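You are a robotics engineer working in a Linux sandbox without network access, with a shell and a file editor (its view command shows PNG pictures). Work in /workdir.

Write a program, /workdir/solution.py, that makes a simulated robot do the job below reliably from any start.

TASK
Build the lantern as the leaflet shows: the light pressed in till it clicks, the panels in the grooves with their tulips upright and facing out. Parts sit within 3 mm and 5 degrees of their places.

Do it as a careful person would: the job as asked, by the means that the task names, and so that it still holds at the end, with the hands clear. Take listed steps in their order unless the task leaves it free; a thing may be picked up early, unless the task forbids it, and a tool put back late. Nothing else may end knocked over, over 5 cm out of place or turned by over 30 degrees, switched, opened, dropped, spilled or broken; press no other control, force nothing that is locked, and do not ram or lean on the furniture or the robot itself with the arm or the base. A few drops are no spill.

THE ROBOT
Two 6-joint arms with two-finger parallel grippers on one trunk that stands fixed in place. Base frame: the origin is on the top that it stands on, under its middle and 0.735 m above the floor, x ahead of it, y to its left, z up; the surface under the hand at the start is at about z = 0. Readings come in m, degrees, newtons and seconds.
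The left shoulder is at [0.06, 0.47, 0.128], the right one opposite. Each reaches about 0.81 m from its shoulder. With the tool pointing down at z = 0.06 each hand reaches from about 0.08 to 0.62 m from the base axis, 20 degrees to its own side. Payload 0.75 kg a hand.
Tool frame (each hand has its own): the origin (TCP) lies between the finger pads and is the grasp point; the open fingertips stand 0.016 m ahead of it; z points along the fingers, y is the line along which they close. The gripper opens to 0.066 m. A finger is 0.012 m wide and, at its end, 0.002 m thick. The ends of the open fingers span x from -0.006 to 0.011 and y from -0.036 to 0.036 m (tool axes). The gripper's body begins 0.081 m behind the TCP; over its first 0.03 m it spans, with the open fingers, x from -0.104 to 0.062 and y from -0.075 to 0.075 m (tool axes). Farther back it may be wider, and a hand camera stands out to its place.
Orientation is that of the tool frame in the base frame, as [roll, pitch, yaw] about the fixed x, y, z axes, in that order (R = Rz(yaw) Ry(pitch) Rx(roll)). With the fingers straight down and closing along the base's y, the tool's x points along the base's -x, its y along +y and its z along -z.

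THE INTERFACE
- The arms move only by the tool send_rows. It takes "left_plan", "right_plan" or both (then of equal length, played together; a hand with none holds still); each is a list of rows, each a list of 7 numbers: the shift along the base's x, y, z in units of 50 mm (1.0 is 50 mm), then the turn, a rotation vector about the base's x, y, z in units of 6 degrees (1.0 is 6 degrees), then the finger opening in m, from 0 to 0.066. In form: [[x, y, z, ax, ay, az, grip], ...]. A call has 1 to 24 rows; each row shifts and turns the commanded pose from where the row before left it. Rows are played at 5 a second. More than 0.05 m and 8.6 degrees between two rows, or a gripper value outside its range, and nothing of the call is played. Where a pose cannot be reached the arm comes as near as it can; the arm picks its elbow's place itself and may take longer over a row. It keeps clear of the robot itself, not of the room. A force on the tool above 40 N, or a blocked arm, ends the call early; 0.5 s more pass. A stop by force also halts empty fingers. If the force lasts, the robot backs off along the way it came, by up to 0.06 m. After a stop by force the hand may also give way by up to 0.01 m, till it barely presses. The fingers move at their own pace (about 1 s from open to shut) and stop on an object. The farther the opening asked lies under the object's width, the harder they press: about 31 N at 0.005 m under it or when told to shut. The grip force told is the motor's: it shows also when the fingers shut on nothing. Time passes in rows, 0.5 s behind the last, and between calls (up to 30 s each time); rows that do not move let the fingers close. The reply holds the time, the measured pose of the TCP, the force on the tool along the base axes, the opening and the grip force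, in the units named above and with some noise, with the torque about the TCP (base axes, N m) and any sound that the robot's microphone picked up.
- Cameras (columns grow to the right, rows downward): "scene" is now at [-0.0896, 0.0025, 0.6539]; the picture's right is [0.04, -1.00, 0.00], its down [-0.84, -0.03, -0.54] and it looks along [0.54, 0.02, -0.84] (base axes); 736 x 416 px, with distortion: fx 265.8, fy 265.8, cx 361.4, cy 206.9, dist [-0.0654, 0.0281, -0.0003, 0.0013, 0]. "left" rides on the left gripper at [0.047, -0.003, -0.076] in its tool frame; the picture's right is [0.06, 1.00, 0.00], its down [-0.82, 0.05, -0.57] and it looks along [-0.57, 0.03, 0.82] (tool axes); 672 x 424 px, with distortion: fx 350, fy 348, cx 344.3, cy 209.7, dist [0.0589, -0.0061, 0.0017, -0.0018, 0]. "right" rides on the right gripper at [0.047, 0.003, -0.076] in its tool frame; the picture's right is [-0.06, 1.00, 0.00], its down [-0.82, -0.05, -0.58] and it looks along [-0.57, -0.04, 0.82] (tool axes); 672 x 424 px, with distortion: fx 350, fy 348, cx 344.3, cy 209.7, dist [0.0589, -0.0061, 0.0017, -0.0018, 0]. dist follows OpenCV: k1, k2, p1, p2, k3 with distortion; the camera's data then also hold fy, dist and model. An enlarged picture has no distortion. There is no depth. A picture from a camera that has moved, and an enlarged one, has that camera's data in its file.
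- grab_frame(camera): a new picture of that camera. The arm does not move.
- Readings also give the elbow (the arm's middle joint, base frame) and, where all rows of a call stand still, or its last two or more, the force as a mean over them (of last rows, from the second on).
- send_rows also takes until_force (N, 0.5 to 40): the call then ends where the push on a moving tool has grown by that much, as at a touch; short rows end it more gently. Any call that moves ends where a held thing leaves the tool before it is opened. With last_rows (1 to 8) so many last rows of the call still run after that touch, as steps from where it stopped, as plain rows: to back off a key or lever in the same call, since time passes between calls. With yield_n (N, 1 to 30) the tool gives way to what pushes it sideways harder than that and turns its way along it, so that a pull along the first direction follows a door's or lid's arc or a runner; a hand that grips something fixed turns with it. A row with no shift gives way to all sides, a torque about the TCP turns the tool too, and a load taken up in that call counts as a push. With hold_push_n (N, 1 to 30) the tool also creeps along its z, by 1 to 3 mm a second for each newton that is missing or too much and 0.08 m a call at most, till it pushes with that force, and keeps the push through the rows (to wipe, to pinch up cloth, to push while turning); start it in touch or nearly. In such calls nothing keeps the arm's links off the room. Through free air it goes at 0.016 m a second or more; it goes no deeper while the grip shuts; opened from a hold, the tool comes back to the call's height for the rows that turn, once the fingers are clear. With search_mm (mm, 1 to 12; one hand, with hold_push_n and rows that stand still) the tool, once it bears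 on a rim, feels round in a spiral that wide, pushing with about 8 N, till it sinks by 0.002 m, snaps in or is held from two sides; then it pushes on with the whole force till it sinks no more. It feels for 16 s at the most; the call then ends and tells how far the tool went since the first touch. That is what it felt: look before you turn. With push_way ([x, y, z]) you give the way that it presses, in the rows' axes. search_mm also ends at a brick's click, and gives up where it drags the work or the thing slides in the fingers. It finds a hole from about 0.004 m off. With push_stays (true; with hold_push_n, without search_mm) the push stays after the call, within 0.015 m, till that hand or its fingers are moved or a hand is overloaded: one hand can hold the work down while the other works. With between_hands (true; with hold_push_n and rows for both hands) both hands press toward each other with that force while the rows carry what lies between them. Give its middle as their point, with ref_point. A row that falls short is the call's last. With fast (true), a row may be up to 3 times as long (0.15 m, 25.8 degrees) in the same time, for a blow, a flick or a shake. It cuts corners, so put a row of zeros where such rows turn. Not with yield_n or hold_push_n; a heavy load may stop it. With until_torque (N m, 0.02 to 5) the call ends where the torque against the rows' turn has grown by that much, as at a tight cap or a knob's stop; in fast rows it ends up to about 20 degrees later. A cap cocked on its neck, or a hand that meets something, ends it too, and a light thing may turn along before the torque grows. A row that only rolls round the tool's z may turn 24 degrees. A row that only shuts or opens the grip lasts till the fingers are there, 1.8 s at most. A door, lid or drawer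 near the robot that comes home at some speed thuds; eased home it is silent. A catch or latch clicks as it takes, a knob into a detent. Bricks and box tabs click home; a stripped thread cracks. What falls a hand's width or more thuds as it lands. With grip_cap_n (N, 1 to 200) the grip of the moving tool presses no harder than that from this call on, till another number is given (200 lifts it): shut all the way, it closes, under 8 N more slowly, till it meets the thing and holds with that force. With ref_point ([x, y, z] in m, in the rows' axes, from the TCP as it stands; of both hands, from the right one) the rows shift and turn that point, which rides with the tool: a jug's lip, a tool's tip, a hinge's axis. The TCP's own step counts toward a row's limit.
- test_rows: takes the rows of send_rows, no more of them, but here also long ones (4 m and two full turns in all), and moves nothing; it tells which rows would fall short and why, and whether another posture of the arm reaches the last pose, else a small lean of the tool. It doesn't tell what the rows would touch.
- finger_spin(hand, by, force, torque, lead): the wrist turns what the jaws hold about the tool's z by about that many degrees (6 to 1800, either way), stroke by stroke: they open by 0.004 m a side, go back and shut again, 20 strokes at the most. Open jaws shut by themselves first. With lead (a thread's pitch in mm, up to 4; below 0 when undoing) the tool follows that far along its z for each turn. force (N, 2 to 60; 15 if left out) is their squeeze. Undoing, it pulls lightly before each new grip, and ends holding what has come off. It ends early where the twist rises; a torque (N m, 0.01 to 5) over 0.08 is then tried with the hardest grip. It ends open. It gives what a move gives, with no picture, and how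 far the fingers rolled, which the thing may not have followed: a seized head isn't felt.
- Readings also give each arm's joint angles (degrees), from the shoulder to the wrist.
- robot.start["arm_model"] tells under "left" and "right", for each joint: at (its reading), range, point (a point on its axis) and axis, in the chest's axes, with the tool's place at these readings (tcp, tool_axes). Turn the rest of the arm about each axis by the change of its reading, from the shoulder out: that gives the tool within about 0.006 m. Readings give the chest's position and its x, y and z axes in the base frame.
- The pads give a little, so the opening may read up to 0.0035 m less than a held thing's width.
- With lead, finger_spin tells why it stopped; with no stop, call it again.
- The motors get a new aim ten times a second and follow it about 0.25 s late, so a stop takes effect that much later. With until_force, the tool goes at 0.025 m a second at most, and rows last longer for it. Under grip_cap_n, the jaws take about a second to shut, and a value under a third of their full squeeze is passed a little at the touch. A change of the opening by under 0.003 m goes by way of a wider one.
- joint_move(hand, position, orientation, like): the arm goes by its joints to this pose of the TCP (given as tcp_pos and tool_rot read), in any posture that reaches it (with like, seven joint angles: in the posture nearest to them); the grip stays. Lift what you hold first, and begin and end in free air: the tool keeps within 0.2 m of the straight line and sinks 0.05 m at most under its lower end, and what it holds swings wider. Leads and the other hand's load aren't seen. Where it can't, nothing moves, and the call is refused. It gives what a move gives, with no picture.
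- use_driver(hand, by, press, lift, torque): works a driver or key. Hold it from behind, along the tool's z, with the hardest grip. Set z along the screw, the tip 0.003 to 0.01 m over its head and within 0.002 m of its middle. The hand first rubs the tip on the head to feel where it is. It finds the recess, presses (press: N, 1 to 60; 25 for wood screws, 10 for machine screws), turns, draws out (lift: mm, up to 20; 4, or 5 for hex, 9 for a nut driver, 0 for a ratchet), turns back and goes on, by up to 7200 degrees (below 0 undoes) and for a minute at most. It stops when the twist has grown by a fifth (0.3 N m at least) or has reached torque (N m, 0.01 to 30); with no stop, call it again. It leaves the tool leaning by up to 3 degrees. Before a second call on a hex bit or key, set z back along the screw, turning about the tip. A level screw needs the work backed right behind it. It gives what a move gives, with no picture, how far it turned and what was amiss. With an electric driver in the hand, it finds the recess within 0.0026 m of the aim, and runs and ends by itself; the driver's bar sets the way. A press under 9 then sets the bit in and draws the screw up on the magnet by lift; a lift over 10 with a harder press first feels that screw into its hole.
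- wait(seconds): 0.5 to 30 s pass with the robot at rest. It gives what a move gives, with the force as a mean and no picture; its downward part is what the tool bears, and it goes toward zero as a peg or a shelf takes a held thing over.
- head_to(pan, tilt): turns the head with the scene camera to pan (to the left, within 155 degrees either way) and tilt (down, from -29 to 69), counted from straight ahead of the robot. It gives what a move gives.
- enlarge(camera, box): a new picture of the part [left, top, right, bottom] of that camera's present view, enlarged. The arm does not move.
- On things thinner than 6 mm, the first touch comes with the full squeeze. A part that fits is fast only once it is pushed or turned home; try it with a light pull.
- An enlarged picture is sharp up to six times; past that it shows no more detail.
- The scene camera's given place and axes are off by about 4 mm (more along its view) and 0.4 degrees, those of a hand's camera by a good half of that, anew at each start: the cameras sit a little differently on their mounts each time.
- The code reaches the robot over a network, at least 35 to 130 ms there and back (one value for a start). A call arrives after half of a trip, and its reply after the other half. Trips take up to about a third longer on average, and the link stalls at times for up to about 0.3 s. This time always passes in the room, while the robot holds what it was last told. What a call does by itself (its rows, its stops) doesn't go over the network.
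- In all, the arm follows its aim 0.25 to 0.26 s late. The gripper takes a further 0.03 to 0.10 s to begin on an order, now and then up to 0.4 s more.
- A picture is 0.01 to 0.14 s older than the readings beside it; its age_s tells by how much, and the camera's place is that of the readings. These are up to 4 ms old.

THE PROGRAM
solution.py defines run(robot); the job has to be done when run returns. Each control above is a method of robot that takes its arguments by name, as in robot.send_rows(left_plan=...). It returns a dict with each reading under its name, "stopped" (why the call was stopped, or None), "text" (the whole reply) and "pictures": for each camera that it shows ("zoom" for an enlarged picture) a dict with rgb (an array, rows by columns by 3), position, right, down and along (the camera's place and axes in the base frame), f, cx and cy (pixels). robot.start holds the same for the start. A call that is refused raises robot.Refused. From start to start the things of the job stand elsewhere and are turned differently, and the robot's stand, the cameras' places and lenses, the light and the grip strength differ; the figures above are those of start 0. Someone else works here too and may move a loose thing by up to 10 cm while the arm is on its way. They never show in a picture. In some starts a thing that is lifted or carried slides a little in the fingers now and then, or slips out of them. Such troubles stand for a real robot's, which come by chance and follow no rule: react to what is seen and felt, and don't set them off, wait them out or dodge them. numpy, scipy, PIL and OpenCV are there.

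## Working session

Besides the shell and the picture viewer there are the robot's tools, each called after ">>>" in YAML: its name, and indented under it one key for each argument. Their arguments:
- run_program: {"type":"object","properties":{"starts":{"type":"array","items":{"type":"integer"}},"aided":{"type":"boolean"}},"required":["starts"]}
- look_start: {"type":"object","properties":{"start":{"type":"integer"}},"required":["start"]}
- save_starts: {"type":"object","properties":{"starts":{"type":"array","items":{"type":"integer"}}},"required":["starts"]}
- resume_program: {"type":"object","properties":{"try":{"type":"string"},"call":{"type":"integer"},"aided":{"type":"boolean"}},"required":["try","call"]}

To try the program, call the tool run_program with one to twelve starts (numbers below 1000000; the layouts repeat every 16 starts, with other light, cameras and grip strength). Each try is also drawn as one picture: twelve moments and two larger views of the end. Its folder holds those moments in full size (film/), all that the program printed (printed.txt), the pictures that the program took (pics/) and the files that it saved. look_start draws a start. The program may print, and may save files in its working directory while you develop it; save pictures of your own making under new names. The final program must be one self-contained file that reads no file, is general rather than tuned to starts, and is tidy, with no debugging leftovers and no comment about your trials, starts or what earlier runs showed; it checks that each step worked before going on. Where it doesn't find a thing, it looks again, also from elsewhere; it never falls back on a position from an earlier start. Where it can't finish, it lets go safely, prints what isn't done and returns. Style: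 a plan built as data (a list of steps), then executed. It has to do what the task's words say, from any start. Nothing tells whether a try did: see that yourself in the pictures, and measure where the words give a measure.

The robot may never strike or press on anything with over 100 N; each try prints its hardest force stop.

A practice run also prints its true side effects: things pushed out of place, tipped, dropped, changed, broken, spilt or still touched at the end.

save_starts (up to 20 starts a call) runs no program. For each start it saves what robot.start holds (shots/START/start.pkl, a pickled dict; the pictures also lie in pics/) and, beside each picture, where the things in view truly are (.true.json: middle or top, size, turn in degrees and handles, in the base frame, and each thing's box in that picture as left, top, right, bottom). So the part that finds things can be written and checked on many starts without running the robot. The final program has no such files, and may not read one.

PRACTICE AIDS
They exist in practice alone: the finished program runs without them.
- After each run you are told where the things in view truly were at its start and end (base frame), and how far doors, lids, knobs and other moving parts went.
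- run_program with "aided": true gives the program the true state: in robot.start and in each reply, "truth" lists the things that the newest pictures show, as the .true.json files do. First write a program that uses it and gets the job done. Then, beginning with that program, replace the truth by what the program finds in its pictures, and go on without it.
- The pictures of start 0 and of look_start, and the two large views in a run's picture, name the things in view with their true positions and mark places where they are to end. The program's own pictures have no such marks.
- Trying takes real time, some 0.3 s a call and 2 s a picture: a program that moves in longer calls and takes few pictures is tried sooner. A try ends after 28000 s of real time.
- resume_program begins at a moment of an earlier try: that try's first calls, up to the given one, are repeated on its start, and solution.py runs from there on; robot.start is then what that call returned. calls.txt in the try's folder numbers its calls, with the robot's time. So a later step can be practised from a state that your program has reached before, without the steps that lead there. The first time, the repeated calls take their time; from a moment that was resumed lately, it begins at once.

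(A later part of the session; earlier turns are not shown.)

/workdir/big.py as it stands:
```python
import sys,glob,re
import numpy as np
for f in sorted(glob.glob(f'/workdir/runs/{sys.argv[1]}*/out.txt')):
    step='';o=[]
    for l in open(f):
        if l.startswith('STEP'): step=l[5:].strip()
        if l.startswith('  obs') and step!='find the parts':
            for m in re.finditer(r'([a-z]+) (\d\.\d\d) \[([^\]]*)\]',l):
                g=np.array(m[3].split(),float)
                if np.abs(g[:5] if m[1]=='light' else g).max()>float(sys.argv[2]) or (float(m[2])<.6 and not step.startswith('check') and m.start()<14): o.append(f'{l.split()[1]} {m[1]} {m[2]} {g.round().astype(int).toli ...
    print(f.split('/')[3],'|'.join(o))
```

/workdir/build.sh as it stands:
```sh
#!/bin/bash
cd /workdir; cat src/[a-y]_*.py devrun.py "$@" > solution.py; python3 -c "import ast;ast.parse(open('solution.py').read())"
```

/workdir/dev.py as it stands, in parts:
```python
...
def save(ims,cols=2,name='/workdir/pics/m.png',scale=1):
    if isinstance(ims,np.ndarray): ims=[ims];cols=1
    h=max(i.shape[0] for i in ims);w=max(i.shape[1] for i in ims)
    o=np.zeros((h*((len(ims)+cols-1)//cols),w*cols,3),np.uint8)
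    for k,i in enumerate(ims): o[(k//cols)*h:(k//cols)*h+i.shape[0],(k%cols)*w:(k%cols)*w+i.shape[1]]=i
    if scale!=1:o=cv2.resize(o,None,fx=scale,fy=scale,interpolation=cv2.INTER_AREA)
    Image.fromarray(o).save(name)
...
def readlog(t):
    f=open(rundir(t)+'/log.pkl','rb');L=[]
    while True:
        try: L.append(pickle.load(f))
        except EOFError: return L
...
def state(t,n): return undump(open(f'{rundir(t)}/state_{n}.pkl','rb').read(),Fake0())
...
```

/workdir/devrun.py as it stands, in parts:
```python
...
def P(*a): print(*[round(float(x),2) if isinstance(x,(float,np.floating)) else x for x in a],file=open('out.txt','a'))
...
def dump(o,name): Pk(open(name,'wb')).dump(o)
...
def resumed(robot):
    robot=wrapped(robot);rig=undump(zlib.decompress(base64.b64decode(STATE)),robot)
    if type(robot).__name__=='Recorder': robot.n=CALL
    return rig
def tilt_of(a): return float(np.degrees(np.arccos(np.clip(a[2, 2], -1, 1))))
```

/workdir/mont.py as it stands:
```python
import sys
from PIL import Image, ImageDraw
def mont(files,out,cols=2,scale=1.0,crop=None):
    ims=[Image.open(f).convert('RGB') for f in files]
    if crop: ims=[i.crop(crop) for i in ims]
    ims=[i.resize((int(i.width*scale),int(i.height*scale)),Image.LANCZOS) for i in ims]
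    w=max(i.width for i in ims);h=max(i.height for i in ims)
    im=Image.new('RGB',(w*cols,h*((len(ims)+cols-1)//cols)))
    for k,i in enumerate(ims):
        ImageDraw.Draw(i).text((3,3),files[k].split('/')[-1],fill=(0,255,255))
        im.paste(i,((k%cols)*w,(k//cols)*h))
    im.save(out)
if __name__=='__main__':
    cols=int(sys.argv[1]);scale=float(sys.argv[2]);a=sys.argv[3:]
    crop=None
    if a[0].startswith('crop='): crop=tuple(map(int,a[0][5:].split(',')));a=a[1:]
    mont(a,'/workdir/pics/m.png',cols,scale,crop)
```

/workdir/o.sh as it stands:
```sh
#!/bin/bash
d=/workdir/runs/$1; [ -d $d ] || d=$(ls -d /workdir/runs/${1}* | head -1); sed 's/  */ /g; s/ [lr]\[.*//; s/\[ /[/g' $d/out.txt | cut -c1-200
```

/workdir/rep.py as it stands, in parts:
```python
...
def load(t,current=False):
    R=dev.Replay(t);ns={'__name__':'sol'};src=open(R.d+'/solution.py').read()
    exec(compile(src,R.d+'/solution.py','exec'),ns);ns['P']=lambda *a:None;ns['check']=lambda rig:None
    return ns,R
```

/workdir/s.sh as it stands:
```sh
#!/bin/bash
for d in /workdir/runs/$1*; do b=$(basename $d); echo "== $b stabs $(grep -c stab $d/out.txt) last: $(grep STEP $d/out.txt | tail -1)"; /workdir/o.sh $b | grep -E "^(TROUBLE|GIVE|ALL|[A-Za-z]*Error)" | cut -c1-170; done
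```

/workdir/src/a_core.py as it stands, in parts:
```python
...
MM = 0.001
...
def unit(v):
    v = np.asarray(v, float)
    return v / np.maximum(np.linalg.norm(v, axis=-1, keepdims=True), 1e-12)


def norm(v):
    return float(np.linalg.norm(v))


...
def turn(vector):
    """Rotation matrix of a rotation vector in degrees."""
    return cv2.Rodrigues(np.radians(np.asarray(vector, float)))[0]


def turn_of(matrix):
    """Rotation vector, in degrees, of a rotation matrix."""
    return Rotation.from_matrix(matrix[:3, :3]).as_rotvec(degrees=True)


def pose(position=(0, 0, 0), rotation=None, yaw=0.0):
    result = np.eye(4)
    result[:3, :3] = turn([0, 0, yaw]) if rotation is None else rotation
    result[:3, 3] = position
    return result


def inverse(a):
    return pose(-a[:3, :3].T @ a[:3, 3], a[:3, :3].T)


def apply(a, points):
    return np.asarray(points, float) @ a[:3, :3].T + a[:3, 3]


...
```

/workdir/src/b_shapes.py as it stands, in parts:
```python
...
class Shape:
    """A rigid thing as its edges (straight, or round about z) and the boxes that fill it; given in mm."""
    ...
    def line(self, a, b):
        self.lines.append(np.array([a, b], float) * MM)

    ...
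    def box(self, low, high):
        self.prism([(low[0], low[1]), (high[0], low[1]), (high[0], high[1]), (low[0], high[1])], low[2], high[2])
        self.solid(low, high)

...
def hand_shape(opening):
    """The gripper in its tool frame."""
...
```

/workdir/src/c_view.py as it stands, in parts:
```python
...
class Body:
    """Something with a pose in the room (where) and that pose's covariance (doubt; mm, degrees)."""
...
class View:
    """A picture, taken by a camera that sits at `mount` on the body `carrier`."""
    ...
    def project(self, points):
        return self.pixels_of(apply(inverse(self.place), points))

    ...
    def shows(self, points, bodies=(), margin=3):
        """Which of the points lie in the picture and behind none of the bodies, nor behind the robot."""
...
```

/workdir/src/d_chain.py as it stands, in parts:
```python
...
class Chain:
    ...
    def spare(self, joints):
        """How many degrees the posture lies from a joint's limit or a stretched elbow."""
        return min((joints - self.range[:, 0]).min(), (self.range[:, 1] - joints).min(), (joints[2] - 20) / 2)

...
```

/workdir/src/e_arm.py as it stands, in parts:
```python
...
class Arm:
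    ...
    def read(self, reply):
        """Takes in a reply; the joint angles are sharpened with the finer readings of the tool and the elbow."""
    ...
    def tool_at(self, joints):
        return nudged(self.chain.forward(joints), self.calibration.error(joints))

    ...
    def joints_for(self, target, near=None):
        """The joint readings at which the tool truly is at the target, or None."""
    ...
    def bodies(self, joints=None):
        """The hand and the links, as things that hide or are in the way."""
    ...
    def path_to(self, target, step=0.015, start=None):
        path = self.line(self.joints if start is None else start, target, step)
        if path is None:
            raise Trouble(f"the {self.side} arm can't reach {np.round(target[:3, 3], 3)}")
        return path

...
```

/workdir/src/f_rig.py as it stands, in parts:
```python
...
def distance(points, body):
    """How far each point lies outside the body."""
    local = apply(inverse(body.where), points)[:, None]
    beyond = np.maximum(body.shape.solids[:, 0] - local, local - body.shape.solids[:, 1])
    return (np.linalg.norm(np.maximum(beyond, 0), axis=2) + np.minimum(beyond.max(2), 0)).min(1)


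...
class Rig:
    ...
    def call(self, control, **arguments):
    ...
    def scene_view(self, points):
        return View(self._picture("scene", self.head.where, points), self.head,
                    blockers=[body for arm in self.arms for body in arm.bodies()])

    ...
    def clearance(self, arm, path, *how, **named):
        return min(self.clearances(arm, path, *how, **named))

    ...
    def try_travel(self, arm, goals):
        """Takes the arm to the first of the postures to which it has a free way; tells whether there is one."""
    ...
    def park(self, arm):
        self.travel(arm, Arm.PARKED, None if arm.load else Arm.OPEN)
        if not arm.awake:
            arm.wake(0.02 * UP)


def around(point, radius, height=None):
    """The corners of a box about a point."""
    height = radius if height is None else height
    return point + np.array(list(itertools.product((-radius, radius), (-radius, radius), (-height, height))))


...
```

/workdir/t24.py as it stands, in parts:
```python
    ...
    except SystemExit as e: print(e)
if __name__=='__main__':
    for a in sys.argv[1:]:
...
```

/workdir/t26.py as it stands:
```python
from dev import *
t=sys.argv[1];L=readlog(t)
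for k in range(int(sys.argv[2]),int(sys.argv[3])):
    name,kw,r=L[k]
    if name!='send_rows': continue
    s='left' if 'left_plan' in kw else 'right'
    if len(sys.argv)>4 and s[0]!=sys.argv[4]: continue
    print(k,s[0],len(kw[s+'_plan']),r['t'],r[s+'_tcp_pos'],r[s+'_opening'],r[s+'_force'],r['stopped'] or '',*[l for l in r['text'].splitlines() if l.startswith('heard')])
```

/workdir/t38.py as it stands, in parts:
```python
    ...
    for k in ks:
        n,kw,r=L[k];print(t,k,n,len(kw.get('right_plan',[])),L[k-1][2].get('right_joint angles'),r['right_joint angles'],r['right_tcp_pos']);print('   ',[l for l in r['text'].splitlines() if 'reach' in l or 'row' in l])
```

>>> run_program:
  starts: [145,159,152,154,153,155,157,158]

```text
start 145: the program ran to its end; ended at 1126 s after 717 calls; force stops 1, the hardest at 46 N; side effects: none; picture: runs/029_start145/film.png
truly, at the start (base frame, m): lantern plinth middle [0.216, -0.025, 0.014], turned -90.0 degrees; grooved post middle [0.161, 0.351, 0.089], turned 0.0 degrees; tulip panel middle [0.164, -0.245, 0.073], turned -90.0 degrees; grooved post middle [0.161, 0.287, 0.089], turned 0.0 degrees; tulip panel middle [0.234, -0.245, 0.073], turned -90.0 degrees; grooved post middle [0.161, 0.223, 0.089], turned -180.0 degrees; tulip panel middle [0.304, -0.245, 0.073], turned -90.0 degrees; grooved post middle [0.161, 0.159, 0.089], turned -90.0 degrees; tulip panel middle [0.374, -0.245, 0.073], turned -90.0 degrees; top frame middle [0.311, 0.255, 0.026], turned -90.0 degrees; lantern lid middle [0.338, -0.457, 0.025], turned 66.0 degrees; puck light middle [0.149, -0.358, 0.023], turned 121.0 degrees; lantern leaflet middle [0.526, 0.065, 0.133], turned -91.0 degrees; post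 board middle [0.266, 0.255, 0.013], turned -90.0 degrees; panel board middle [0.266, -0.305, 0.013], turned -90.0 degrees
truly, at the end (base frame, m): lantern plinth middle [0.216, -0.025, 0.014], turned -90.0 degrees; grooved post middle [0.271, -0.08, 0.092], turned 90.0 degrees; grooved post middle [0.161, -0.08, 0.092], turned 1.0 degrees; tulip panel middle [0.16, -0.025, 0.092], turned -90.0 degrees; grooved post middle [0.271, 0.03, 0.092], turned 180.0 degrees; grooved post middle [0.161, 0.03, 0.092], turned -90.0 degrees; tulip panel middle [0.215, 0.03, 0.092], turned -180.0 degrees; top frame middle [0.216, -0.025, 0.163], turned 0.0 degrees; lantern lid middle [0.216, -0.025, 0.178], turned -180.0 degrees; panel board middle [0.266, -0.305, 0.013], turned -90.0 degrees; post board middle [0.266, 0.255, 0.013], turned -90.0 degrees
lay the light in its recess: the right arm was stopped: stopped in row 5 (right hand): the force on the tool passed its limit at 46 N (the readings are from after the stop); the commanded pose is now the measured one

start 159: the program ran to its end; ended at 1000 s after 639 calls; force stops 0; side effects: none; picture: runs/029_start159/film.png
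truly, at the start (base frame, m): lantern plinth middle [0.316, 0.025, 0.014], turned -90.0 degrees; grooved post middle [0.261, 0.401, 0.089], turned 0.0 degrees; tulip panel middle [0.267, -0.199, 0.073], turned -95.0 degrees; grooved post middle [0.261, 0.337, 0.089], turned 0.0 degrees; tulip panel middle [0.337, -0.205, 0.073], turned -95.0 degrees; grooved post middle [0.261, 0.273, 0.089], turned -180.0 degrees; tulip panel middle [0.406, -0.211, 0.073], turned -95.0 degrees; grooved post middle [0.261, 0.209, 0.089], turned -90.0 degrees; tulip panel middle [0.476, -0.217, 0.073], turned -95.0 degrees; top frame middle [0.411, 0.305, 0.026], turned -90.0 degrees; lantern lid middle [0.312, -0.369, 0.027], turned 8.0 degrees; puck light middle [0.194, -0.308, 0.019], turned 52.0 degrees; post board middle [0.366, 0.305, 0.013], turned -90.0 degrees; panel board middle [0.363, -0.268, 0.013], turned -95.0 degrees; lantern leaflet middle [0.632, -0.025, 0.133], turned -90.0 degrees
truly, at the end (base frame, m): lantern plinth middle [0.316, 0.025, 0.014], turned -90.0 degrees; grooved post middle [0.371, -0.029, 0.092], turned 90.0 degrees; grooved post middle [0.261, -0.03, 0.092], turned 0.0 degrees; tulip panel middle [0.316, 0.081, 0.092], turned 180.0 degrees; grooved post middle [0.261, 0.081, 0.092], turned -90.0 degrees; tulip panel middle [0.261, 0.026, 0.092], turned -90.0 degrees; grooved post middle [0.371, 0.081, 0.092], turned -180.0 degrees; tulip panel middle [0.315, -0.029, 0.092], turned 0.0 degrees; top frame middle [0.316, 0.026, 0.163], turned -90.0 degrees; lantern lid middle [0.317, 0.026, 0.178], turned 90.0 degrees; post board middle [0.366, 0.305, 0.013], turned -90.0 degrees; panel board middle [0.363, -0.268, 0.013], turned -95.0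 degrees

start 152: the program ran to its end; ended at 1030 s after 668 calls; force stops 0; side effects: none; picture: runs/029_start152/film.png
truly, at the start (base frame, m): lantern plinth middle [0.316, 0.025, 0.014], turned -90.0 degrees; grooved post middle [0.261, 0.401, 0.089], turned 0.0 degrees; tulip panel middle [0.26, -0.211, 0.073], turned -89.0 degrees; grooved post middle [0.261, 0.337, 0.089], turned 0.0 degrees; tulip panel middle [0.33, -0.21, 0.073], turned -89.0 degrees; grooved post middle [0.261, 0.273, 0.089], turned -180.0 degrees; tulip panel middle [0.4, -0.209, 0.073], turned -89.0 degrees; grooved post middle [0.261, 0.209, 0.089], turned -90.0 degrees; tulip panel middle [0.47, -0.208, 0.073], turned -89.0 degrees; top frame middle [0.411, 0.305, 0.026], turned -90.0 degrees; lantern lid middle [0.388, -0.34, 0.027], turned -65.0 degrees; post board middle [0.366, 0.305, 0.013], turned -90.0 degrees; panel board middle [0.363, -0.269, 0.013], turned -89.0 degrees; lantern leaflet middle [0.63, 0.031, 0.133], turned -89.0 degrees
truly, at the end (base frame, m): lantern plinth middle [0.316, 0.026, 0.014], turned -90.0 degrees; grooved post middle [0.371, -0.029, 0.092], turned 90.0 degrees; grooved post middle [0.261, -0.029, 0.092], turned 0.0 degrees; tulip panel middle [0.317, 0.081, 0.092], turned -180.0 degrees; grooved post middle [0.261, 0.081, 0.092], turned -90.0 degrees; tulip panel middle [0.261, 0.026, 0.092], turned -90.0 degrees; grooved post middle [0.372, 0.081, 0.092], turned -180.0 degrees; tulip panel middle [0.317, -0.029, 0.092], turned 0.0 degrees; top frame middle [0.317, 0.026, 0.163], turned -90.0 degrees; lantern lid middle [0.317, 0.027, 0.178], turned 0.0 degrees; post board middle [0.366, 0.305, 0.013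], turned -90.0 degrees; panel board middle [0.363, -0.269, 0.013], turned -89.0 degrees

start 154: the program ran to its end; ended at 845 s after 550 calls; force stops 0; side effects: none; picture: runs/029_start154/film.png
truly, at the start (base frame, m): lantern plinth middle [0.316, -0.075, 0.014], turned -90.0 degrees; grooved post middle [0.261, 0.301, 0.089], turned 0.0 degrees; tulip panel middle [0.264, -0.295, 0.073], turned -90.0 degrees; grooved post middle [0.261, 0.237, 0.089], turned 0.0 degrees; tulip panel middle [0.334, -0.295, 0.073], turned -90.0 degrees; grooved post middle [0.261, 0.173, 0.089], turned 180.0 degrees; tulip panel middle [0.404, -0.295, 0.073], turned -90.0 degrees; grooved post middle [0.261, 0.109, 0.089], turned -90.0 degrees; tulip panel middle [0.474, -0.295, 0.073], turned -90.0 degrees; top frame middle [0.411, 0.205, 0.026], turned -90.0 degrees; lantern lid middle [0.454, -0.482, 0.027], turned 95.0 degrees; puck light middle [0.309, -0.42, 0.023], turned -77.0 degrees; post board middle [0.366, 0.205, 0.013], turned -90.0 degrees; panel board middle [0.366, -0.355, 0.013], turned -90.0 degrees; lantern leaflet middle [0.625, -0.055, 0.133], turned -90.0 degrees
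truly, at the end (base frame, m): lantern plinth middle [0.316, -0.074, 0.014], turned -90.0 degrees; grooved post middle [0.371, -0.13, 0.092], turned 90.0 degrees; tulip panel middle [0.316, -0.02, 0.092], turned 180.0 degrees; grooved post middle [0.261, -0.13, 0.092], turned 0.0 degrees; tulip panel middle [0.261, -0.075, 0.092], turned -90.0 degrees; grooved post middle [0.372, -0.02, 0.092], turned -180.0 degrees; grooved post middle [0.261, -0.019, 0.092], turned -90.0 degrees; tulip panel middle [0.316, -0.13, 0.092], turned 0.0 degrees; top frame middle [0.316, -0.074, 0.163], turned -90.0 degrees; lantern lid middle [0.316, -0.074, 0.178], turned 180.0 degrees; panel board middle [0.366, -0.355, 0.013], turned -90.0 degrees; post board middle [0.366, 0.205, 0.013], turned -90.0 degrees

start 153: the program ran to its end; ended at 820 s after 534 calls; force stops 0; side effects: none; picture: runs/029_start153/film.png
truly, at the start (base frame, m): lantern plinth middle [0.316, -0.075, 0.014], turned -90.0 degrees; grooved post middle [0.261, 0.301, 0.089], turned 0.0 degrees; tulip panel middle [0.261, -0.321, 0.073], turned -89.0 degrees; grooved post middle [0.261, 0.237, 0.089], turned 0.0 degrees; tulip panel middle [0.331, -0.32, 0.073], turned -89.0 degrees; grooved post middle [0.261, 0.173, 0.089], turned -180.0 degrees; tulip panel middle [0.401, -0.32, 0.073], turned -89.0 degrees; grooved post middle [0.261, 0.109, 0.089], turned -90.0 degrees; tulip panel middle [0.471, -0.319, 0.073], turned -89.0 degrees; top frame middle [0.411, 0.205, 0.026], turned -90.0 degrees; lantern lid middle [0.482, -0.45, 0.027], turned 168.0 degrees; puck light middle [0.236, -0.479, 0.023], turned -99.0 degrees; post board middle [0.366, 0.205, 0.013],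 turned -90.0 degrees; panel board middle [0.364, -0.38, 0.013], turned -89.0 degrees; lantern leaflet middle [0.634, -0.075, 0.133], turned -90.0 degrees
truly, at the end (base frame, m): lantern plinth middle [0.316, -0.075, 0.014], turned -90.0 degrees; grooved post middle [0.371, -0.13, 0.092], turned 90.0 degrees; tulip panel middle [0.261, -0.075, 0.092], turned -90.0 degrees; grooved post middle [0.261, -0.13, 0.092], turned -1.0 degrees; tulip panel middle [0.316, -0.02, 0.092], turned 180.0 degrees; grooved post middle [0.371, -0.02, 0.092], turned -180.0 degrees; grooved post middle [0.261, -0.02, 0.092], turned -90.0 degrees; tulip panel middle [0.317, -0.13, 0.092], turned 0.0 degrees; top frame middle [0.316, -0.075, 0.163], turned -90.0 degrees; lantern lid middle [0.317, -0.075, 0.178], turned 180.0 degrees; panel board middle [0.364, -0.38, 0.013], turned -89.0 degrees; post board middle [0.366, 0.205, 0.013], turned -90.0 degrees

start 155: the program ran to its end; ended at 851 s after 570 calls; force stops 0; side effects: none; picture: runs/029_start155/film.png
truly, at the start (base frame, m): lantern plinth middle [0.316, -0.075, 0.014], turned -90.0 degrees; grooved post middle [0.261, 0.301, 0.089], turned 0.0 degrees; tulip panel middle [0.264, -0.295, 0.073], turned -90.0 degrees; grooved post middle [0.261, 0.237, 0.089], turned 0.0 degrees; tulip panel middle [0.334, -0.295, 0.073], turned -90.0 degrees; grooved post middle [0.261, 0.173, 0.089], turned -180.0 degrees; tulip panel middle [0.404, -0.295, 0.073], turned -90.0 degrees; grooved post middle [0.261, 0.109, 0.089], turned -90.0 degrees; tulip panel middle [0.474, -0.295, 0.073], turned -90.0 degrees; top frame middle [0.411, 0.205, 0.026], turned -90.0 degrees; lantern lid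 middle [0.427, -0.516, 0.024], turned -114.0 degrees; puck light middle [0.164, -0.238, 0.014], turned -85.0 degrees; post board middle [0.366, 0.205, 0.013], turned -90.0 degrees; panel board middle [0.366, -0.355, 0.013], turned -90.0 degrees; lantern leaflet middle [0.629, -0.069, 0.133], turned -90.0 degrees
truly, at the end (base frame, m): lantern plinth middle [0.316, -0.075, 0.014], turned -90.0 degrees; grooved post middle [0.371, -0.13, 0.092], turned 91.0 degrees; tulip panel middle [0.315, -0.02, 0.092], turned -180.0 degrees; grooved post middle [0.261, -0.13, 0.092], turned 0.0 degrees; tulip panel middle [0.261, -0.075, 0.092], turned -90.0 degrees; grooved post middle [0.371, -0.02, 0.092], turned -180.0 degrees; grooved post middle [0.261, -0.02, 0.092], turned -90.0 degrees; tulip panel middle [0.315, -0.13, 0.092], turned 0.0 degrees; top frame middle [0.316, -0.075, 0.163], turned -90.0 degrees; lantern lid middle [0.315, -0.075, 0.178], turned 0.0 degrees; panel board middle [0.366, -0.355, 0.013], turned -90.0 degrees; post board middle [0.366, 0.205, 0.013], turned -90.0 degrees

start 157: the program ran to its end; ended at 844 s after 533 calls; force stops 0; side effects: none; picture: runs/029_start157/film.png
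truly, at the start (base frame, m): lantern plinth middle [0.316, -0.075, 0.014], turned -90.0 degrees; grooved post middle [0.261, 0.301, 0.089], turned 0.0 degrees; tulip panel middle [0.272, -0.305, 0.073], turned -92.0 degrees; grooved post middle [0.261, 0.237, 0.089], turned 0.0 degrees; tulip panel middle [0.342, -0.308, 0.073], turned -92.0 degrees; grooved post middle [0.261, 0.173, 0.089], turned 180.0 degrees; tulip panel middle [0.412, -0.31, 0.073], turned -92.0 degrees; grooved post middle [0.261, 0.109, 0.089], turned -90.0 degrees; tulip panel middle [0.482, -0.313, 0.073], turned -92.0 degrees; top frame middle [0.411, 0.205, 0.026], turned -90.0 degrees; lantern lid middle [0.448, -0.499, 0.027], turned 137.0 degrees; puck light middle [0.169, -0.2, 0.014], turned -26.0 degrees; post board middle [0.366, 0.205, 0.013], turned -90.0 degrees; panel board middle [0.372, -0.369, 0.013], turned -92.0 degrees; lantern leaflet middle [0.634, -0.075, 0.133], turned -90.0 degrees
truly, at the end (base frame, m): lantern plinth middle [0.316, -0.075, 0.014], turned -90.0 degrees; grooved post middle [0.371, -0.13, 0.092], turned 90.0 degrees; tulip panel middle [0.316, -0.02, 0.092], turned 180.0 degrees; grooved post middle [0.261, -0.13, 0.092], turned 0.0 degrees; tulip panel middle [0.261, -0.076, 0.092], turned -90.0 degrees; grooved post middle [0.371, -0.02, 0.092], turned -179.0 degrees; grooved post middle [0.261, -0.02, 0.092], turned -90.0 degrees; tulip panel middle [0.315, -0.13, 0.092], turned 0.0 degrees; top frame middle [0.316, -0.075, 0.163], turned -90.0 degrees; lantern lid middle [0.316, -0.076, 0.178], turned 180.0 degrees; panel board middle [0.372, -0.369, 0.013], turned -92.0 degrees; post board middle [0.366, 0.205, 0.013], turned -90.0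 degrees

start 158: the program ran to its end; ended at 894 s after 567 calls; force stops 0; side effects: none; picture: runs/029_start158/film.png
truly, at the start (base frame, m): lantern plinth middle [0.316, -0.075, 0.014], turned -90.0 degrees; grooved post middle [0.261, 0.301, 0.089], turned 0.0 degrees; tulip panel middle [0.264, -0.295, 0.073], turned -90.0 degrees; grooved post middle [0.261, 0.237, 0.089], turned 0.0 degrees; tulip panel middle [0.334, -0.295, 0.073], turned -90.0 degrees; grooved post middle [0.261, 0.173, 0.089], turned -180.0 degrees; tulip panel middle [0.404, -0.295, 0.073], turned -90.0 degrees; grooved post middle [0.261, 0.109, 0.089], turned -90.0 degrees; tulip panel middle [0.474, -0.295, 0.073], turned -90.0 degrees; top frame middle [0.411, 0.205, 0.026], turned -90.0 degrees; lantern lid middle [0.285, -0.477, 0.027], turned -99.0 degrees; puck light middle [0.616, -0.369, 0.014], turned 5.0 degrees; post board middle [0.366, 0.205, 0.013], turned -90.0 degrees; panel board middle [0.366, -0.355, 0.013], turned -90.0 degrees; lantern leaflet middle [0.634, -0.075, 0.133], turned -90.0 degrees
truly, at the end (base frame, m): lantern plinth middle [0.316, -0.075, 0.014], turned -90.0 degrees; grooved post middle [0.371, -0.13, 0.092], turned 90.0 degrees; tulip panel middle [0.315, -0.02, 0.092], turned -180.0 degrees; grooved post middle [0.261, -0.13, 0.092], turned 0.0 degrees; tulip panel middle [0.261, -0.076, 0.092], turned -90.0 degrees; grooved post middle [0.261, -0.02, 0.092], turned -90.0 degrees; tulip panel middle [0.372, -0.075, 0.092], turned 90.0 degrees; grooved post middle [0.371, -0.02, 0.092], turned -180.0 degrees; tulip panel middle [0.316, -0.13, 0.092], turned 0.0 degrees; top frame middle [0.316,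 -0.075, 0.163], turned -90.0 degrees; lantern lid middle [0.316, -0.075, 0.178], turned 0.0 degrees; panel board middle [0.366, -0.355, 0.013], turned -90.0 degrees; post board middle [0.366, 0.205, 0.013], turned -90.0 degrees
```

```bash
cd /workdir; mkdir -p old/src_029 && cp src/* old/src_029; ./s.sh 029 | grep -v "ALL DONE"; ./o.sh 029_start145 | sed -n '/STEP lay/,/STEP press/p'; python3 big.py 029 3.5
```

```text
== 029_start145 stabs 12 last: STEP check the lantern
TROUBLE 86 lay the light in its recess the right arm was stopped: stopped in row 5 (right hand): the force on the tool passed its limit at 46 N (the readings are from aft
== 029_start152 stabs 16 last: STEP check the lantern
== 029_start153 stabs 11 last: STEP check the lantern
== 029_start154 stabs 11 last: STEP check the lantern
== 029_start155 stabs 13 last: STEP check the lantern
== 029_start157 stabs 11 last: STEP check the lantern
== 029_start158 stabs 11 last: STEP check the lantern
== 029_start159 stabs 15 last: STEP check the lantern
STEP lay the light in its recess
take light right 5.68 [63. -16. 149. -9. 61. 153.] [67. 20. 99. 12. 46. -36.]
 route 183 4 81 [23. 4.]
 obs 84 light 0.70 [-4.4 -0.3 -1.2 -0.4 -0.3 0. ]
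TROUBLE 86 lay the light in its recess the right arm was stopped: stopped in row 5 (right hand): the force on the tool passed its limit at 46 N (the readings are from after the stop); the commanded po
state 86 373 MB
 route 48 3 62 [10. 23.]
 obs 91 plinth 0.93 [-0.2 -0.4 0. -0. -0. -0. ] 0.2s
 obs 92 post board 0.63 [0.2 -0. -0. -0. 0. -0.1] 0.4s
 obs 93 panel board 0.62 [0. 0. 0. 0. -0. 0.] 0.4s
 obs 94 light 0.90 [5.7 -1.5 -2.1 0.4 0.2 -0. ] 0.3s
 route 1 2 29 [23. 23.]
 obs 98 light 0.89 [-1.2 1.7 3. -0. 0.2 0. ]
 obs 99 post 0.91 [0.1 0.1 -0.1 0. 0. -0.1] 0.2s
 obs 100 post 0.91 [-0.1 -0. -0.1 0. 0. -0. ] 0.2s
 obs 101 post 0.87 [0. 0. -0.1 0.1 -0. -0.4] 0.2s
 obs 102 post 0.85 [0. 0.1 -0.1 -0. 0. -0.2] 0.1s
 obs 103 panel 0.98 [0.8 -0.8 -0.8 0.2 3. 0.4] 0.3s
 route 66 3 57 [23. 23.]
 obs 108 panel 0.87 [-1.5 1.3 0.3 -0.2 -0.7 -0.1]
 obs 109 panel 0.80 [-0.2 -0.3 -0.1 -0.1 0.1 0.2] 0.3s
 obs 110 panel 0.93 [0.1 -0.1 0.3 0.3 -0.2 0.6] 0.3s
 obs 111 panel 0.55 [-0.9 -0.6 0.1 -0.1 0.3 0.2] 0.2s
 route 1 2 20 [23. 22.]
 obs 115 panel 0.89 [1.2 0. 0.4 0.2 -0.6 0.2]
 obs 116 frame 0.94 [-0. -0. 0. -0. 0. 0.] 0.4s
 obs 117 lid 0.92 [2. 3.8 -3.8 0.1 -0.2 0.4] 0.4s
 route 1 2 26 [23. 23.]
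 obs 121 lid 0.66 [-2. -3.5 3.9 -0.2 0.3 -0.3]
take light right 6.14 [47. -19. 150. 4. 60. -171.] [70. 22. 95. 3. 51. -13.]
 route 565 4 236 [23. 4.]
 obs 176 light 0.86 [0. 0.1 0.3 -0. -0.3 3.8]
 trim 178 [-0.2 -0.2 0.6] -> [-0.2 -0.2 0.6] [0. -0. 0.1] 0
 obs 182 light 0.78 [-0.6 -0.3 0.4 0.1 0.1 0. ]
 route 1 2 6 [5. 8.]
 route 121 4 126 [7. 23.]
 route 1 2 35 [23. 23.]
 obs 188 plinth 0.92 [0.6 -0.1 0. 0. -0. -0. ] 0.2s
 obs 192 light 0.75 [0. -0. 0.6 -0.3 0.5 0. ]
 trim 193 [0.2 0.1 0.3] -> [0.2 0.1 0.3] [0. 0.1 -0.2] 0
 obs 197 light 0.75 [-0.1 0. 0.5 -0.5 -0.2 -0. ]
 obs 201 light 0.75 [0. 0.2 -0. 0.4 -0.3 0. ]
 stab [-0. -0. -2. -0.4 -0.1 -0.3] [-2.2 -7. 5.6]
 obs 208 light 0.78 [0.1 -0.1 0.6 -0. 0. -0. ]
 DONE [0. -0.1 0.6 -0. -0. -0. ] 
state 208 373 MB
STEP press the light in
029_start145 84 light 0.70 [-4 0 -1 0 0 0]|94 light 0.90 [6 -2 -2 0 0 0]|111 panel 0.55 [-1 -1 0 0 0 0]|117 lid 0.92 [2 4 -4 0 0 0]|121 lid 0.66 [-2 -4 4 0 0 0]|456 panel 0.79 [3 -1 -5 0 -2 0]|674 lid 0.90 [1 4 -3 0 0 0]
029_start152 204 post 0.82 [0 -1 -14 3 0 0]|351 panel 0.84 [1 5 -6 3 0 0]
029_start153 282 panel 0.84 [2 -1 -4 0 0 0]|327 panel 0.86 [0 0 -4 0 0 0]
029_start154 
029_start155 
029_start157 
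029_start158 
029_start159 
```

```bash
cd /workdir && ./o.sh 029_start145 | sed -n '/STEP find/,/STEP lay/p' | grep -E "light|lid"; python3 t26.py 029_start145 76 90; python3 t26.py 029_start145 174 181; ls runs/029_start145/o0[45]*; python3 mont.py 2 0.55 runs/029_start145/o04[4-9].jpg runs/029_start145/o084.jpg runs/029_start145/o098.jpg runs/029_start145/o176.jpg
```

```text
 obs 18 lid 0.92 [1.5 -2.2 -2.7 -0.6 -0.6 0.1] 0.3s
 obs 19 light 0.92 [-0.6 0.1 -0.1 0.9 0.7 0. ] 0.3s
 obs 43 lid 0.66 [-2.3 -3.5 4.3 -0.1 0.2 -0.3]
 obs 47 light 0.89 [-1.2 1.6 3.3 -0.3 -0.1 0. ]
STEP lay the light in its recess
79 r 24 155.6 [0.2891, -0.3769, 0.3053] 0.066 [1.9, -0.6, 3.8] 
80 r 24 160.9 [0.1544, -0.3366, 0.0875] 0.066 [1.6, 1.6, 3.5] 
81 r 5 162.5 [0.1501, -0.3427, 0.074] 0.066 [-1.5, -0.5, -0.6] 
85 r 5 165.4 [0.1472, -0.3469, 0.0589] 0.066 [1.3, 0.9, 0.8] 
86 r 7 167.0 [0.1581, -0.3423, 0.0512] 0.066 [0.6, -0.5, 4.0] stopped in row 5 (right hand): the force on the tool passed its limit at 46 N (the readings are from after the stop); the commanded pose is now the measured one
87 r 8 169.2 [0.1555, -0.3306, 0.0905] 0.066 [-1.2, 0.5, -2.6] 
88 r 24 175.0 [0.2651, -0.3259, 0.3101] 0.066 [-1.2, 0.6, -4.5] 
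89 r 17 179.0 [0.3117, -0.445, 0.3708] 0.066 [2.3, 0.7, 1.9] 
177 r 5 316.2 [0.1535, -0.3529, 0.0602] 0.066 [1.7, 0.3, -1.2] 
178 r 7 318.2 [0.1482, -0.3561, 0.0364] 0.066 [-0.1, 0.4, 1.0] 
179 r 2 319.6 [0.148, -0.3556, 0.0364] 0.0482 [-0.6, 0.7, 0.2] 
180 r 9 321.9 [0.1482, -0.3561, 0.064] 0.0482 [-1.8, -1.7, -1.3] 
runs/029_start145/o043.jpg
runs/029_start145/o047.jpg
```

View /workdir/pics/m.png

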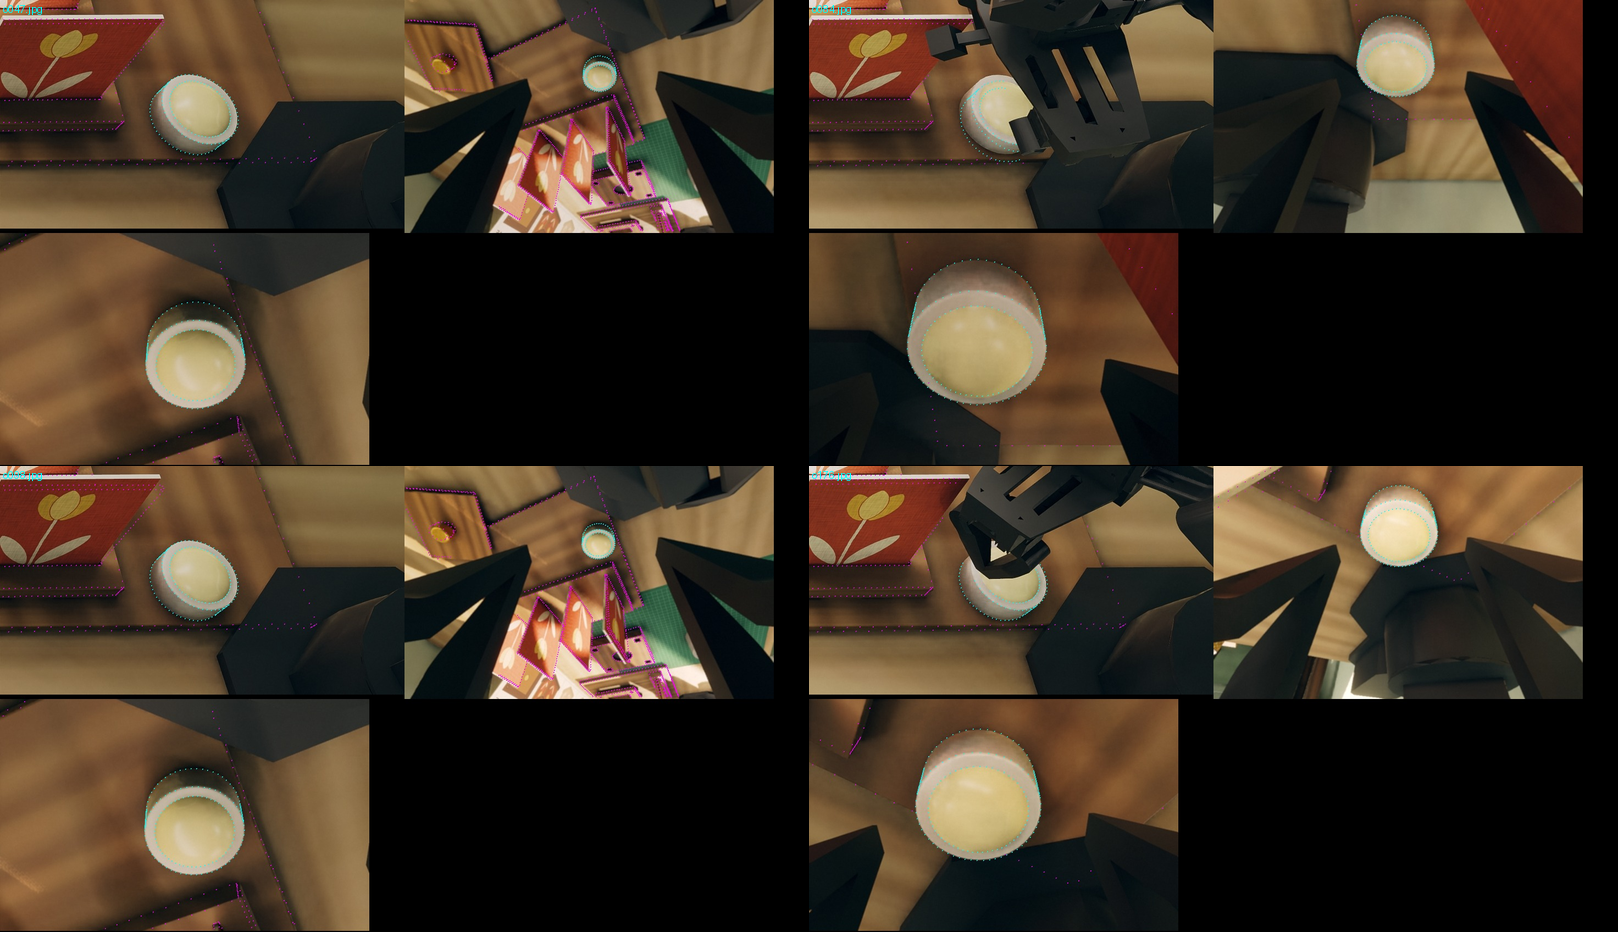

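```bash
cd /workdir && ls runs/029_start145/state* | tr '\n' ' '; cat > t47.py <<'EOF'
from dev import *
t='029_start145';L=readlog(t)
for n in (47,86):
    b=state(t,n);print(n,[(x.name,(x.where[:3,3]/MM).round(1),turn_of(x.where).round(1)) for x in b.things if x.name in('light','lid','panel board','plinth')],[ (x.where[:3,3]/MM).round(1) for x in b.things if x.name=='panel'][0])
arm=b.arms[1];m=b.move;print('grip',turn_of(m.grip),180-tilt_of(m.grip),m.grip[:3,3]/MM)
def report(q):
    tool=arm.tool_at(q);sk=hand_shape(.066).skin;pts=apply(tool,sk);o=[]
    for x in b.things+b.fixtures+arm.bodies(q)[3:]:
        d=distance(pts,x)
        if d.min()<.02: o.append((x.name,round(d.min()/MM,1),(sk[d.argmin()]/MM).round()))
        if x.name=='panel':
            l=apply(inverse(tool)@x.where,x.shape.skin);d=distance(l,Body('h',hand_shape(.066),pose()))
            if d.min()<.02:o.append(('p2',round(d.min()/MM,1),(l[d.argmin()]/MM).round()))
    print(q.round(),(tool[:3,3]/MM).round(),o)
for k in (81,85,86): arm.read(L[k][2]);report(arm.joints)
arm.read(L[85][2])
for q in arm.path_to(m.part.where@m.grip,.008): report(q)
print(L[86][2]['text'][:700]);print(np.array(L[86][1]['right_plan'])*[50,50,50,6,6,6,1])
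for k in (177,178): arm.read(L[k][2]);report(arm.joints)
EOF
python3 t47.py
```

```text
runs/029_start145/state_208.pkl runs/029_start145/state_221.pkl runs/029_start145/state_259.pkl runs/029_start145/state_300.pkl runs/029_start145/state_341.pkl runs/029_start145/state_380.pkl runs/029_start145/state_47.pkl runs/029_start145/state_483.pkl runs/029_start145/state_531.pkl runs/029_start145/state_575.pkl runs/029_start145/state_627.pkl runs/029_start145/state_666.pkl runs/029_start145/state_710.pkl runs/029_start145/state_717.pkl runs/029_start145/state_86.pkl 47 [('plinth', array([220.1, -19.5,  27.9]), array([ 0. , -0. ,  0.3])), ('panel board', array([ 271.4, -299. ,    0. ]), array([-0. ,  0. ,  0.6])), ('lid', array([ 343.7, -454.4,   16.5]), array([  7.6,   1.8, -23.9])), ('light', array([ 154.7, -352.8,   10.6]), array([-0.1, -0. ,  0. ]))] [ 165.7 -239.7    8.4]
86 [('plinth', array([220.1, -19.5,  27.9]), array([ 0. , -0. ,  0.3])), ('panel board', array([ 271.4, -299. ,    0. ]), array([-0. ,  0. ,  0.6])), ('lid', array([ 343.7, -454.4,   16.5]), array([  7.6,   1.8, -23.9])), ('light', array([ 150.3, -353. ,    9.5]), array([-0.5, -0.4,  0. ]))] [ 165.7 -239.7    8.4]
grip [112.58 122.86 -16.83] 17.0 [-0.06  0.64 25.35]
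[ 64. -21. 144.  -8.  71. 152.] [ 153. -339.   74.] [('panel', np.float64(5.5), array([ 24.,  21., -70.])), ('p2', np.float64(4.3), array([ 28.,  23., -74.])), ('panel', np.float64(13.7), array([ 24.,  76., -70.])), ('p2', np.float64(13.8), array([ 23.,  90., -73.]))]
[ 65. -19. 146.  -8.  68. 154.] [ 150. -343.   59.] [('light', np.float64(14.7), array([  3., -33.,  16.])), ('panel', np.float64(4.4), array([ 24.,  21., -90.])), ('p2', np.float64(3.5), array([ 28.,  26., -90.])), ('panel', np.float64(16.6), array([ 24.,  76., -80.])), ('p2', np.float64(16.6), array([ 27.,  92., -76.]))]
[ 63. -19. 147. -10.  63. 154.] [ 161. -339.   51.] [('light', np.float64(2.8), array([  3., -33.,  16.])), ('panel', np.float64(3.3), array([ 37.,  11., -80.])), ('p2', np.float64(2.9), array([ 27.,  18., -94.])), ('panel', np.float64(8.5), array([ 24.,  76., -80.])), ('p2', np.float64(8.5), array([ 27.,  84., -78.]))]
[ 65. -18. 147.  -9.  66. 154.] [ 150. -346.   53.] [('light', np.float64(10.3), array([  3., -33.,  16.])), ('panel', np.float64(5.9), array([  24.,   21., -100.])), ('p2', np.float64(3.7), array([ 28.,  26., -96.])), ('panel', np.float64(17.0), array([ 24.,  76., -80.])), ('p2', np.float64(16.9), array([ 27.,  93., -83.]))]
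[ 64. -18. 148.  -9.  65. 154.] [ 150. -348.   47.] [('panel board', np.float64(19.5), array([11., 33., 16.])), ('light', np.float64(8.2), array([  3., -33.,  16.])), ('panel', np.float64(5.5), array([  24.,   21., -100.])), ('p2', np.float64(4.7), array([  28.,   27., -103.])), ('panel', np.float64(17.2), array([ 24.,  76., -90.])), ('p2', np.float64(17.2), array([ 27.,  93., -89.])), ('foot', np.float64(19.9), array([-99., -26., -90.]))]
[ 64. -17. 149.  -9.  63. 154.] [ 150. -350.   41.] [('panel board', np.float64(13.5), array([11., 33., 16.])), ('light', np.float64(8.3), array([  3., -33.,  16.])), ('panel', np.float64(7.4), array([  24.,   21., -100.])), ('p2', np.float64(6.1), array([  28.,   27., -109.])), ('panel', np.float64(17.4), array([  24.,   76., -100.])), ('p2', np.float64(17.5), array([ 27.,  93., -95.])), ('foot', np.float64(18.1), array([-99., -26., -90.])), ('foot', np.float64(18.4), array([-99., -26., -90.]))]
[ 64. -16. 150.  -9.  61. 154.] [ 150. -352.   35.] [('panel board', np.float64(7.5), array([11., 33., 16.])), ('light', np.float64(8.3), array([  3., -33.,  16.])), ('panel', np.float64(8.1), array([  22.,   32., -114.])), ('p2', np.float64(6.2), array([  28.,   27., -115.])), ('panel', np.float64(17.8), array([  24.,   76., -100.])), ('p2', np.float64(17.8), array([  27.,   93., -102.])), ('foot', np.float64(16.4), array([-99., -26., -90.])), ('foot', np.float64(16.4), array([ -5., -39.,  16.])), ('link', np.float64(17.1), array([-99., -26., -90.])), ('link', np.float64(18.3), array([-106.,  -17.,  -92.]))]
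t: 167.0
left_tcp_pos: [0.3106, 0.4491, 0.3708]
left_tool_rot: [179.8, 12.3, 175.4]
left_force: [0.2, 0.5, 0.2]
left_torque: [-0.01, -0.02, -0.02]
left_opening: 0.066
left_gripper_force: 0.1
left_joint angles: [5.0, -22.1, 0.0, 84.8, -0.4, 105.1, 0.3]
left_elbow: [0.003, 0.475, 0.4281]
right_tcp_pos: [0.1581, -0.3423, 0.0512]
right_tool_rot: [177.7, 13.6, 94.1]
right_force: [0.6, -0.5, 4.0]
right_torque: [0.46, -0.25, 0.08]
right_opening: 0.066
right_gripper_force: 0.1
right_joint angles: [63.4, -18.9, 0.0, 147.2, -10.0, 62.6, 154.4]
right_elbow: [0.0419, -0.507, 0.4309]
right joints allow a turn about the tool's z of: [20.0, -30.0]
chest position: [0.0, 0.0001, 0.1282]
chest axes: [[1.0, 0.
[[ 0.27 -3.9  -7.66 -0.41  0.25 -0.38  0.07]
 [-0.05 -2.14 -6.02 -0.06 -0.03 -0.03  0.07]
 [-0.05 -2.14 -6.02 -0.06 -0.01  0.04  0.07]
 [-0.02 -1.38 -3.92 -0.04 -0.01  0.03  0.07]
 [-0.03 -0.77 -2.09 -0.02 -0.    0.02  0.07]
 [ 0.    0.    0.    0.    0.    0.    0.07]
 [ 0.74  2.67  1.53  0.5  -0.24  0.2   0.07]]
[  48.  -22.  147.    3.   66. -172.] [ 157. -349.   60.] [('light', np.float64(14.8), array([ 11., -33.,  16.])), ('panel', np.float64(8.5), array([ 24., -35., -80.])), ('p2', np.float64(5.3), array([ 29., -40., -85.])), ('panel', np.float64(19.5), array([ 64.,   0., -97.])), ('p2', np.float64(19.3), array([ 83.,   3., -97.])), ('foot', np.float64(17.3), array([-99.,  26., -90.])), ('foot', np.float64(8.8), array([-106.,   17.,  -92.])), ('link', np.float64(19.5), array([-106.,   17.,  -92.]))]
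[  49.  -19.  151.    3.   60. -173.] [ 152. -353.   36.] [('panel board', np.float64(9.0), array([ 11., -39.,  16.])), ('light', np.float64(7.5), array([ -5., -33.,   6.])), ('panel', np.float64(10.0), array([  24.,  -35., -100.])), ('p2', np.float64(9.3), array([ 33., -40., -97.])), ('foot', np.float64(13.3), array([-99.,  26., -90.])), ('foot', np.float64(2.6), array([-106.,   17.,  -92.])), ('foot', np.float64(16.9), array([-106.,  -17.,  -92.])), ('link', np.float64(5.8), array([-106.,   17.,  -92.])), ('link', np.float64(7.5), array([-106.,   17.,  -92.]))]
```

```bash
cd /workdir && cat res.sh; cat > e4.py <<'EOF'
def run(robot):
    b=resumed(robot);arm=b.arms[1];cam=b.head.where[:3,3];ims=[];k=0
    for name,axis in (('y+',(0,1,0)),('y-',(0,-1,0)),('x+',(1,0,0)),('x-',(-1,0,0)),('z+',(0,0,1)),('xz',(.7,0,.7))):
        opts=[]
        for c in itertools.product((.2,.27,.34),(-.2,-.1,0),(.3,.38,.45)):
            c=np.array(c);d=unit(cam-c);R0=Rotation.align_vectors([d],[axis])[0].as_matrix()
            if not b.lenses['scene'].shows(around(c,.06),margin=0).all(): continue
            for a in range(0,360,15):
                T=pose(c,turn(d*a)@R0)@pose((0,0,.09));q=arm.joints_for(T,np.array([0,0,90,0,60,0]))
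                if q is not None and arm.chain.spare(q)>6 and q[4]>20: opts.append((norm((q-arm.joints)*[1,1,1,2,1,.5])+300*norm(c-cam),q))
        opts.sort(key=lambda o:o[0])
        try:
            if not b.try_travel(arm,[q for _,q in opts[:40] if b.clearance(arm,[q])>.028][:3]): P(name,'none');continue
        except Trouble as e: P(name,e);b.park(arm);continue
        b.call('wait',seconds=.5)
        v=b.scene_view(around(apply(arm.tool,(0,0,-.08)),.045));pickle.dump((v.rgb,v.place,v.focal,v.centre,v.dist,arm.tool),open(f'h_{name}.pkl','wb'));P(name,arm.joints)
EOF
ls runs/029_start153/state_4*; ./res.sh 029_start153 $(ls runs/029_start153/state_4?.pkl | sed 's/.*_//; s/.pkl//') e4.py
```

```text
#!/bin/bash
# res.sh try call extra.py
cd /workdir; python3 - "$1" "$2" > state_tmp.py <<'PY'
import sys,zlib,base64,glob
d=sorted(glob.glob(f'/workdir/runs/{sys.argv[1]}*'))[0]
print('STATE=%r\nCALL=%s'%(base64.b64encode(zlib.compress(open(f'{d}/state_{sys.argv[2]}.pkl','rb').read())),sys.argv[2]))
PY
shift; shift; ./build.sh state_tmp.py "$@"
runs/029_start153/state_400.pkl
runs/029_start153/state_445.pkl
runs/029_start153/state_47.pkl
runs/029_start153/state_488.pkl
```

>>> resume_program:
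  try: "029_start153"
  call: 47

```text
start 153: the program ran to its end; ended at 132 s after 21 calls; force stops 0; side effects: none; picture: runs/030_start153/film.png
truly, at the start (base frame, m): lantern plinth middle [0.316, -0.075, 0.014], turned -90.0 degrees; grooved post middle [0.261, 0.301, 0.089], turned 0.0 degrees; tulip panel middle [0.261, -0.321, 0.073], turned -89.0 degrees; grooved post middle [0.261, 0.237, 0.089], turned 0.0 degrees; tulip panel middle [0.331, -0.32, 0.073], turned -89.0 degrees; grooved post middle [0.261, 0.173, 0.089], turned -180.0 degrees; tulip panel middle [0.401, -0.32, 0.073], turned -89.0 degrees; grooved post middle [0.261, 0.109, 0.089], turned -90.0 degrees; tulip panel middle [0.471, -0.319, 0.073], turned -89.0 degrees; top frame middle [0.411, 0.205, 0.026], turned -90.0 degrees; lantern lid middle [0.482, -0.45, 0.027], turned 168.0 degrees; puck light middle [0.236, -0.479, 0.023], turned -99.0 degrees; post board middle [0.366, 0.205, 0.013], turned -90.0 degrees; panel board middle [0.364, -0.38, 0.013], turned -89.0 degrees; lantern leaflet middle [0.634, -0.075, 0.133], turned -90.0 degrees
truly, at the end (base frame, m): lantern plinth middle [0.316, -0.075, 0.014], turned -90.0 degrees; grooved post middle [0.261, 0.301, 0.089], turned 0.0 degrees; tulip panel middle [0.261, -0.321, 0.073], turned -89.0 degrees; grooved post middle [0.261, 0.237, 0.089], turned 0.0 degrees; tulip panel middle [0.331, -0.32, 0.073], turned -89.0 degrees; grooved post middle [0.261, 0.173, 0.089], turned -180.0 degrees; tulip panel middle [0.401, -0.32, 0.073], turned -89.0 degrees; grooved post middle [0.261, 0.109, 0.089], turned -90.0 degrees; tulip panel middle [0.471, -0.319, 0.073], turned -89.0 degrees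; top frame middle [0.411, 0.205, 0.026], turned -90.0 degrees; puck light middle [0.236, -0.479, 0.023], turned -99.0 degrees; post board middle [0.366, 0.205, 0.013], turned -90.0 degrees
```

```bash
cd /workdir && cat runs/030_start153/out.txt | grep -v route; cat > t48.py <<'EOF'
from dev import *
def hv(n):
    rgb,place,f,c,dist,tool=pickle.load(open(f'runs/030_start153/h_{n}.pkl','rb'))
    v=View(dict(rgb=(255*(rgb/255)**.55).astype(np.uint8),position=place[:3,3],right=place[:3,0],down=place[:3,1],along=place[:3,2],f=f[0],fy=f[1],cx=c[0],cy=c[1],dist=dist));return v,tool
if __name__=='__main__':
  ims=[]
  for f in sorted(glob.glob('runs/030_start153/h_*.pkl')):
    n=f.split('h_')[1][:-4];v,tool=hv(n);im=v.rgb.copy()
    for lo,hi in hand_shape(.066).solids:
        s=Shape();s.box(lo/MM,hi/MM)
        if hi[2]>-.03 and hi[2]<.015: continue
        for l in s.lines: p=v.project(apply(tool,l)).round().astype(int);cv2.line(im,tuple(p[0]),tuple(p[1]),(0,255,255),1)
    cv2.putText(im,n,(5,20),0,.7,(255,0,0),2);ims.append(im)
  save(ims)
EOF
python3 t48.py
```

```text
y+ [ 52.41 -21.96 107.33  37.16  59.32  -0.55]
y- [ 60.57  -6.74  96.19  48.91  49.7  168.91]
x+ [60.09 -5.1  93.39 46.8  55.65 80.91]
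x- [ 59.91  -3.86  91.09  45.44  62.02 -97.99]
z+ [ 58.59  13.39  95.86 127.27 112.2  -92.87]
xz [ 65.85  18.57  87.12 137.62  74.38  -9.  ]
```

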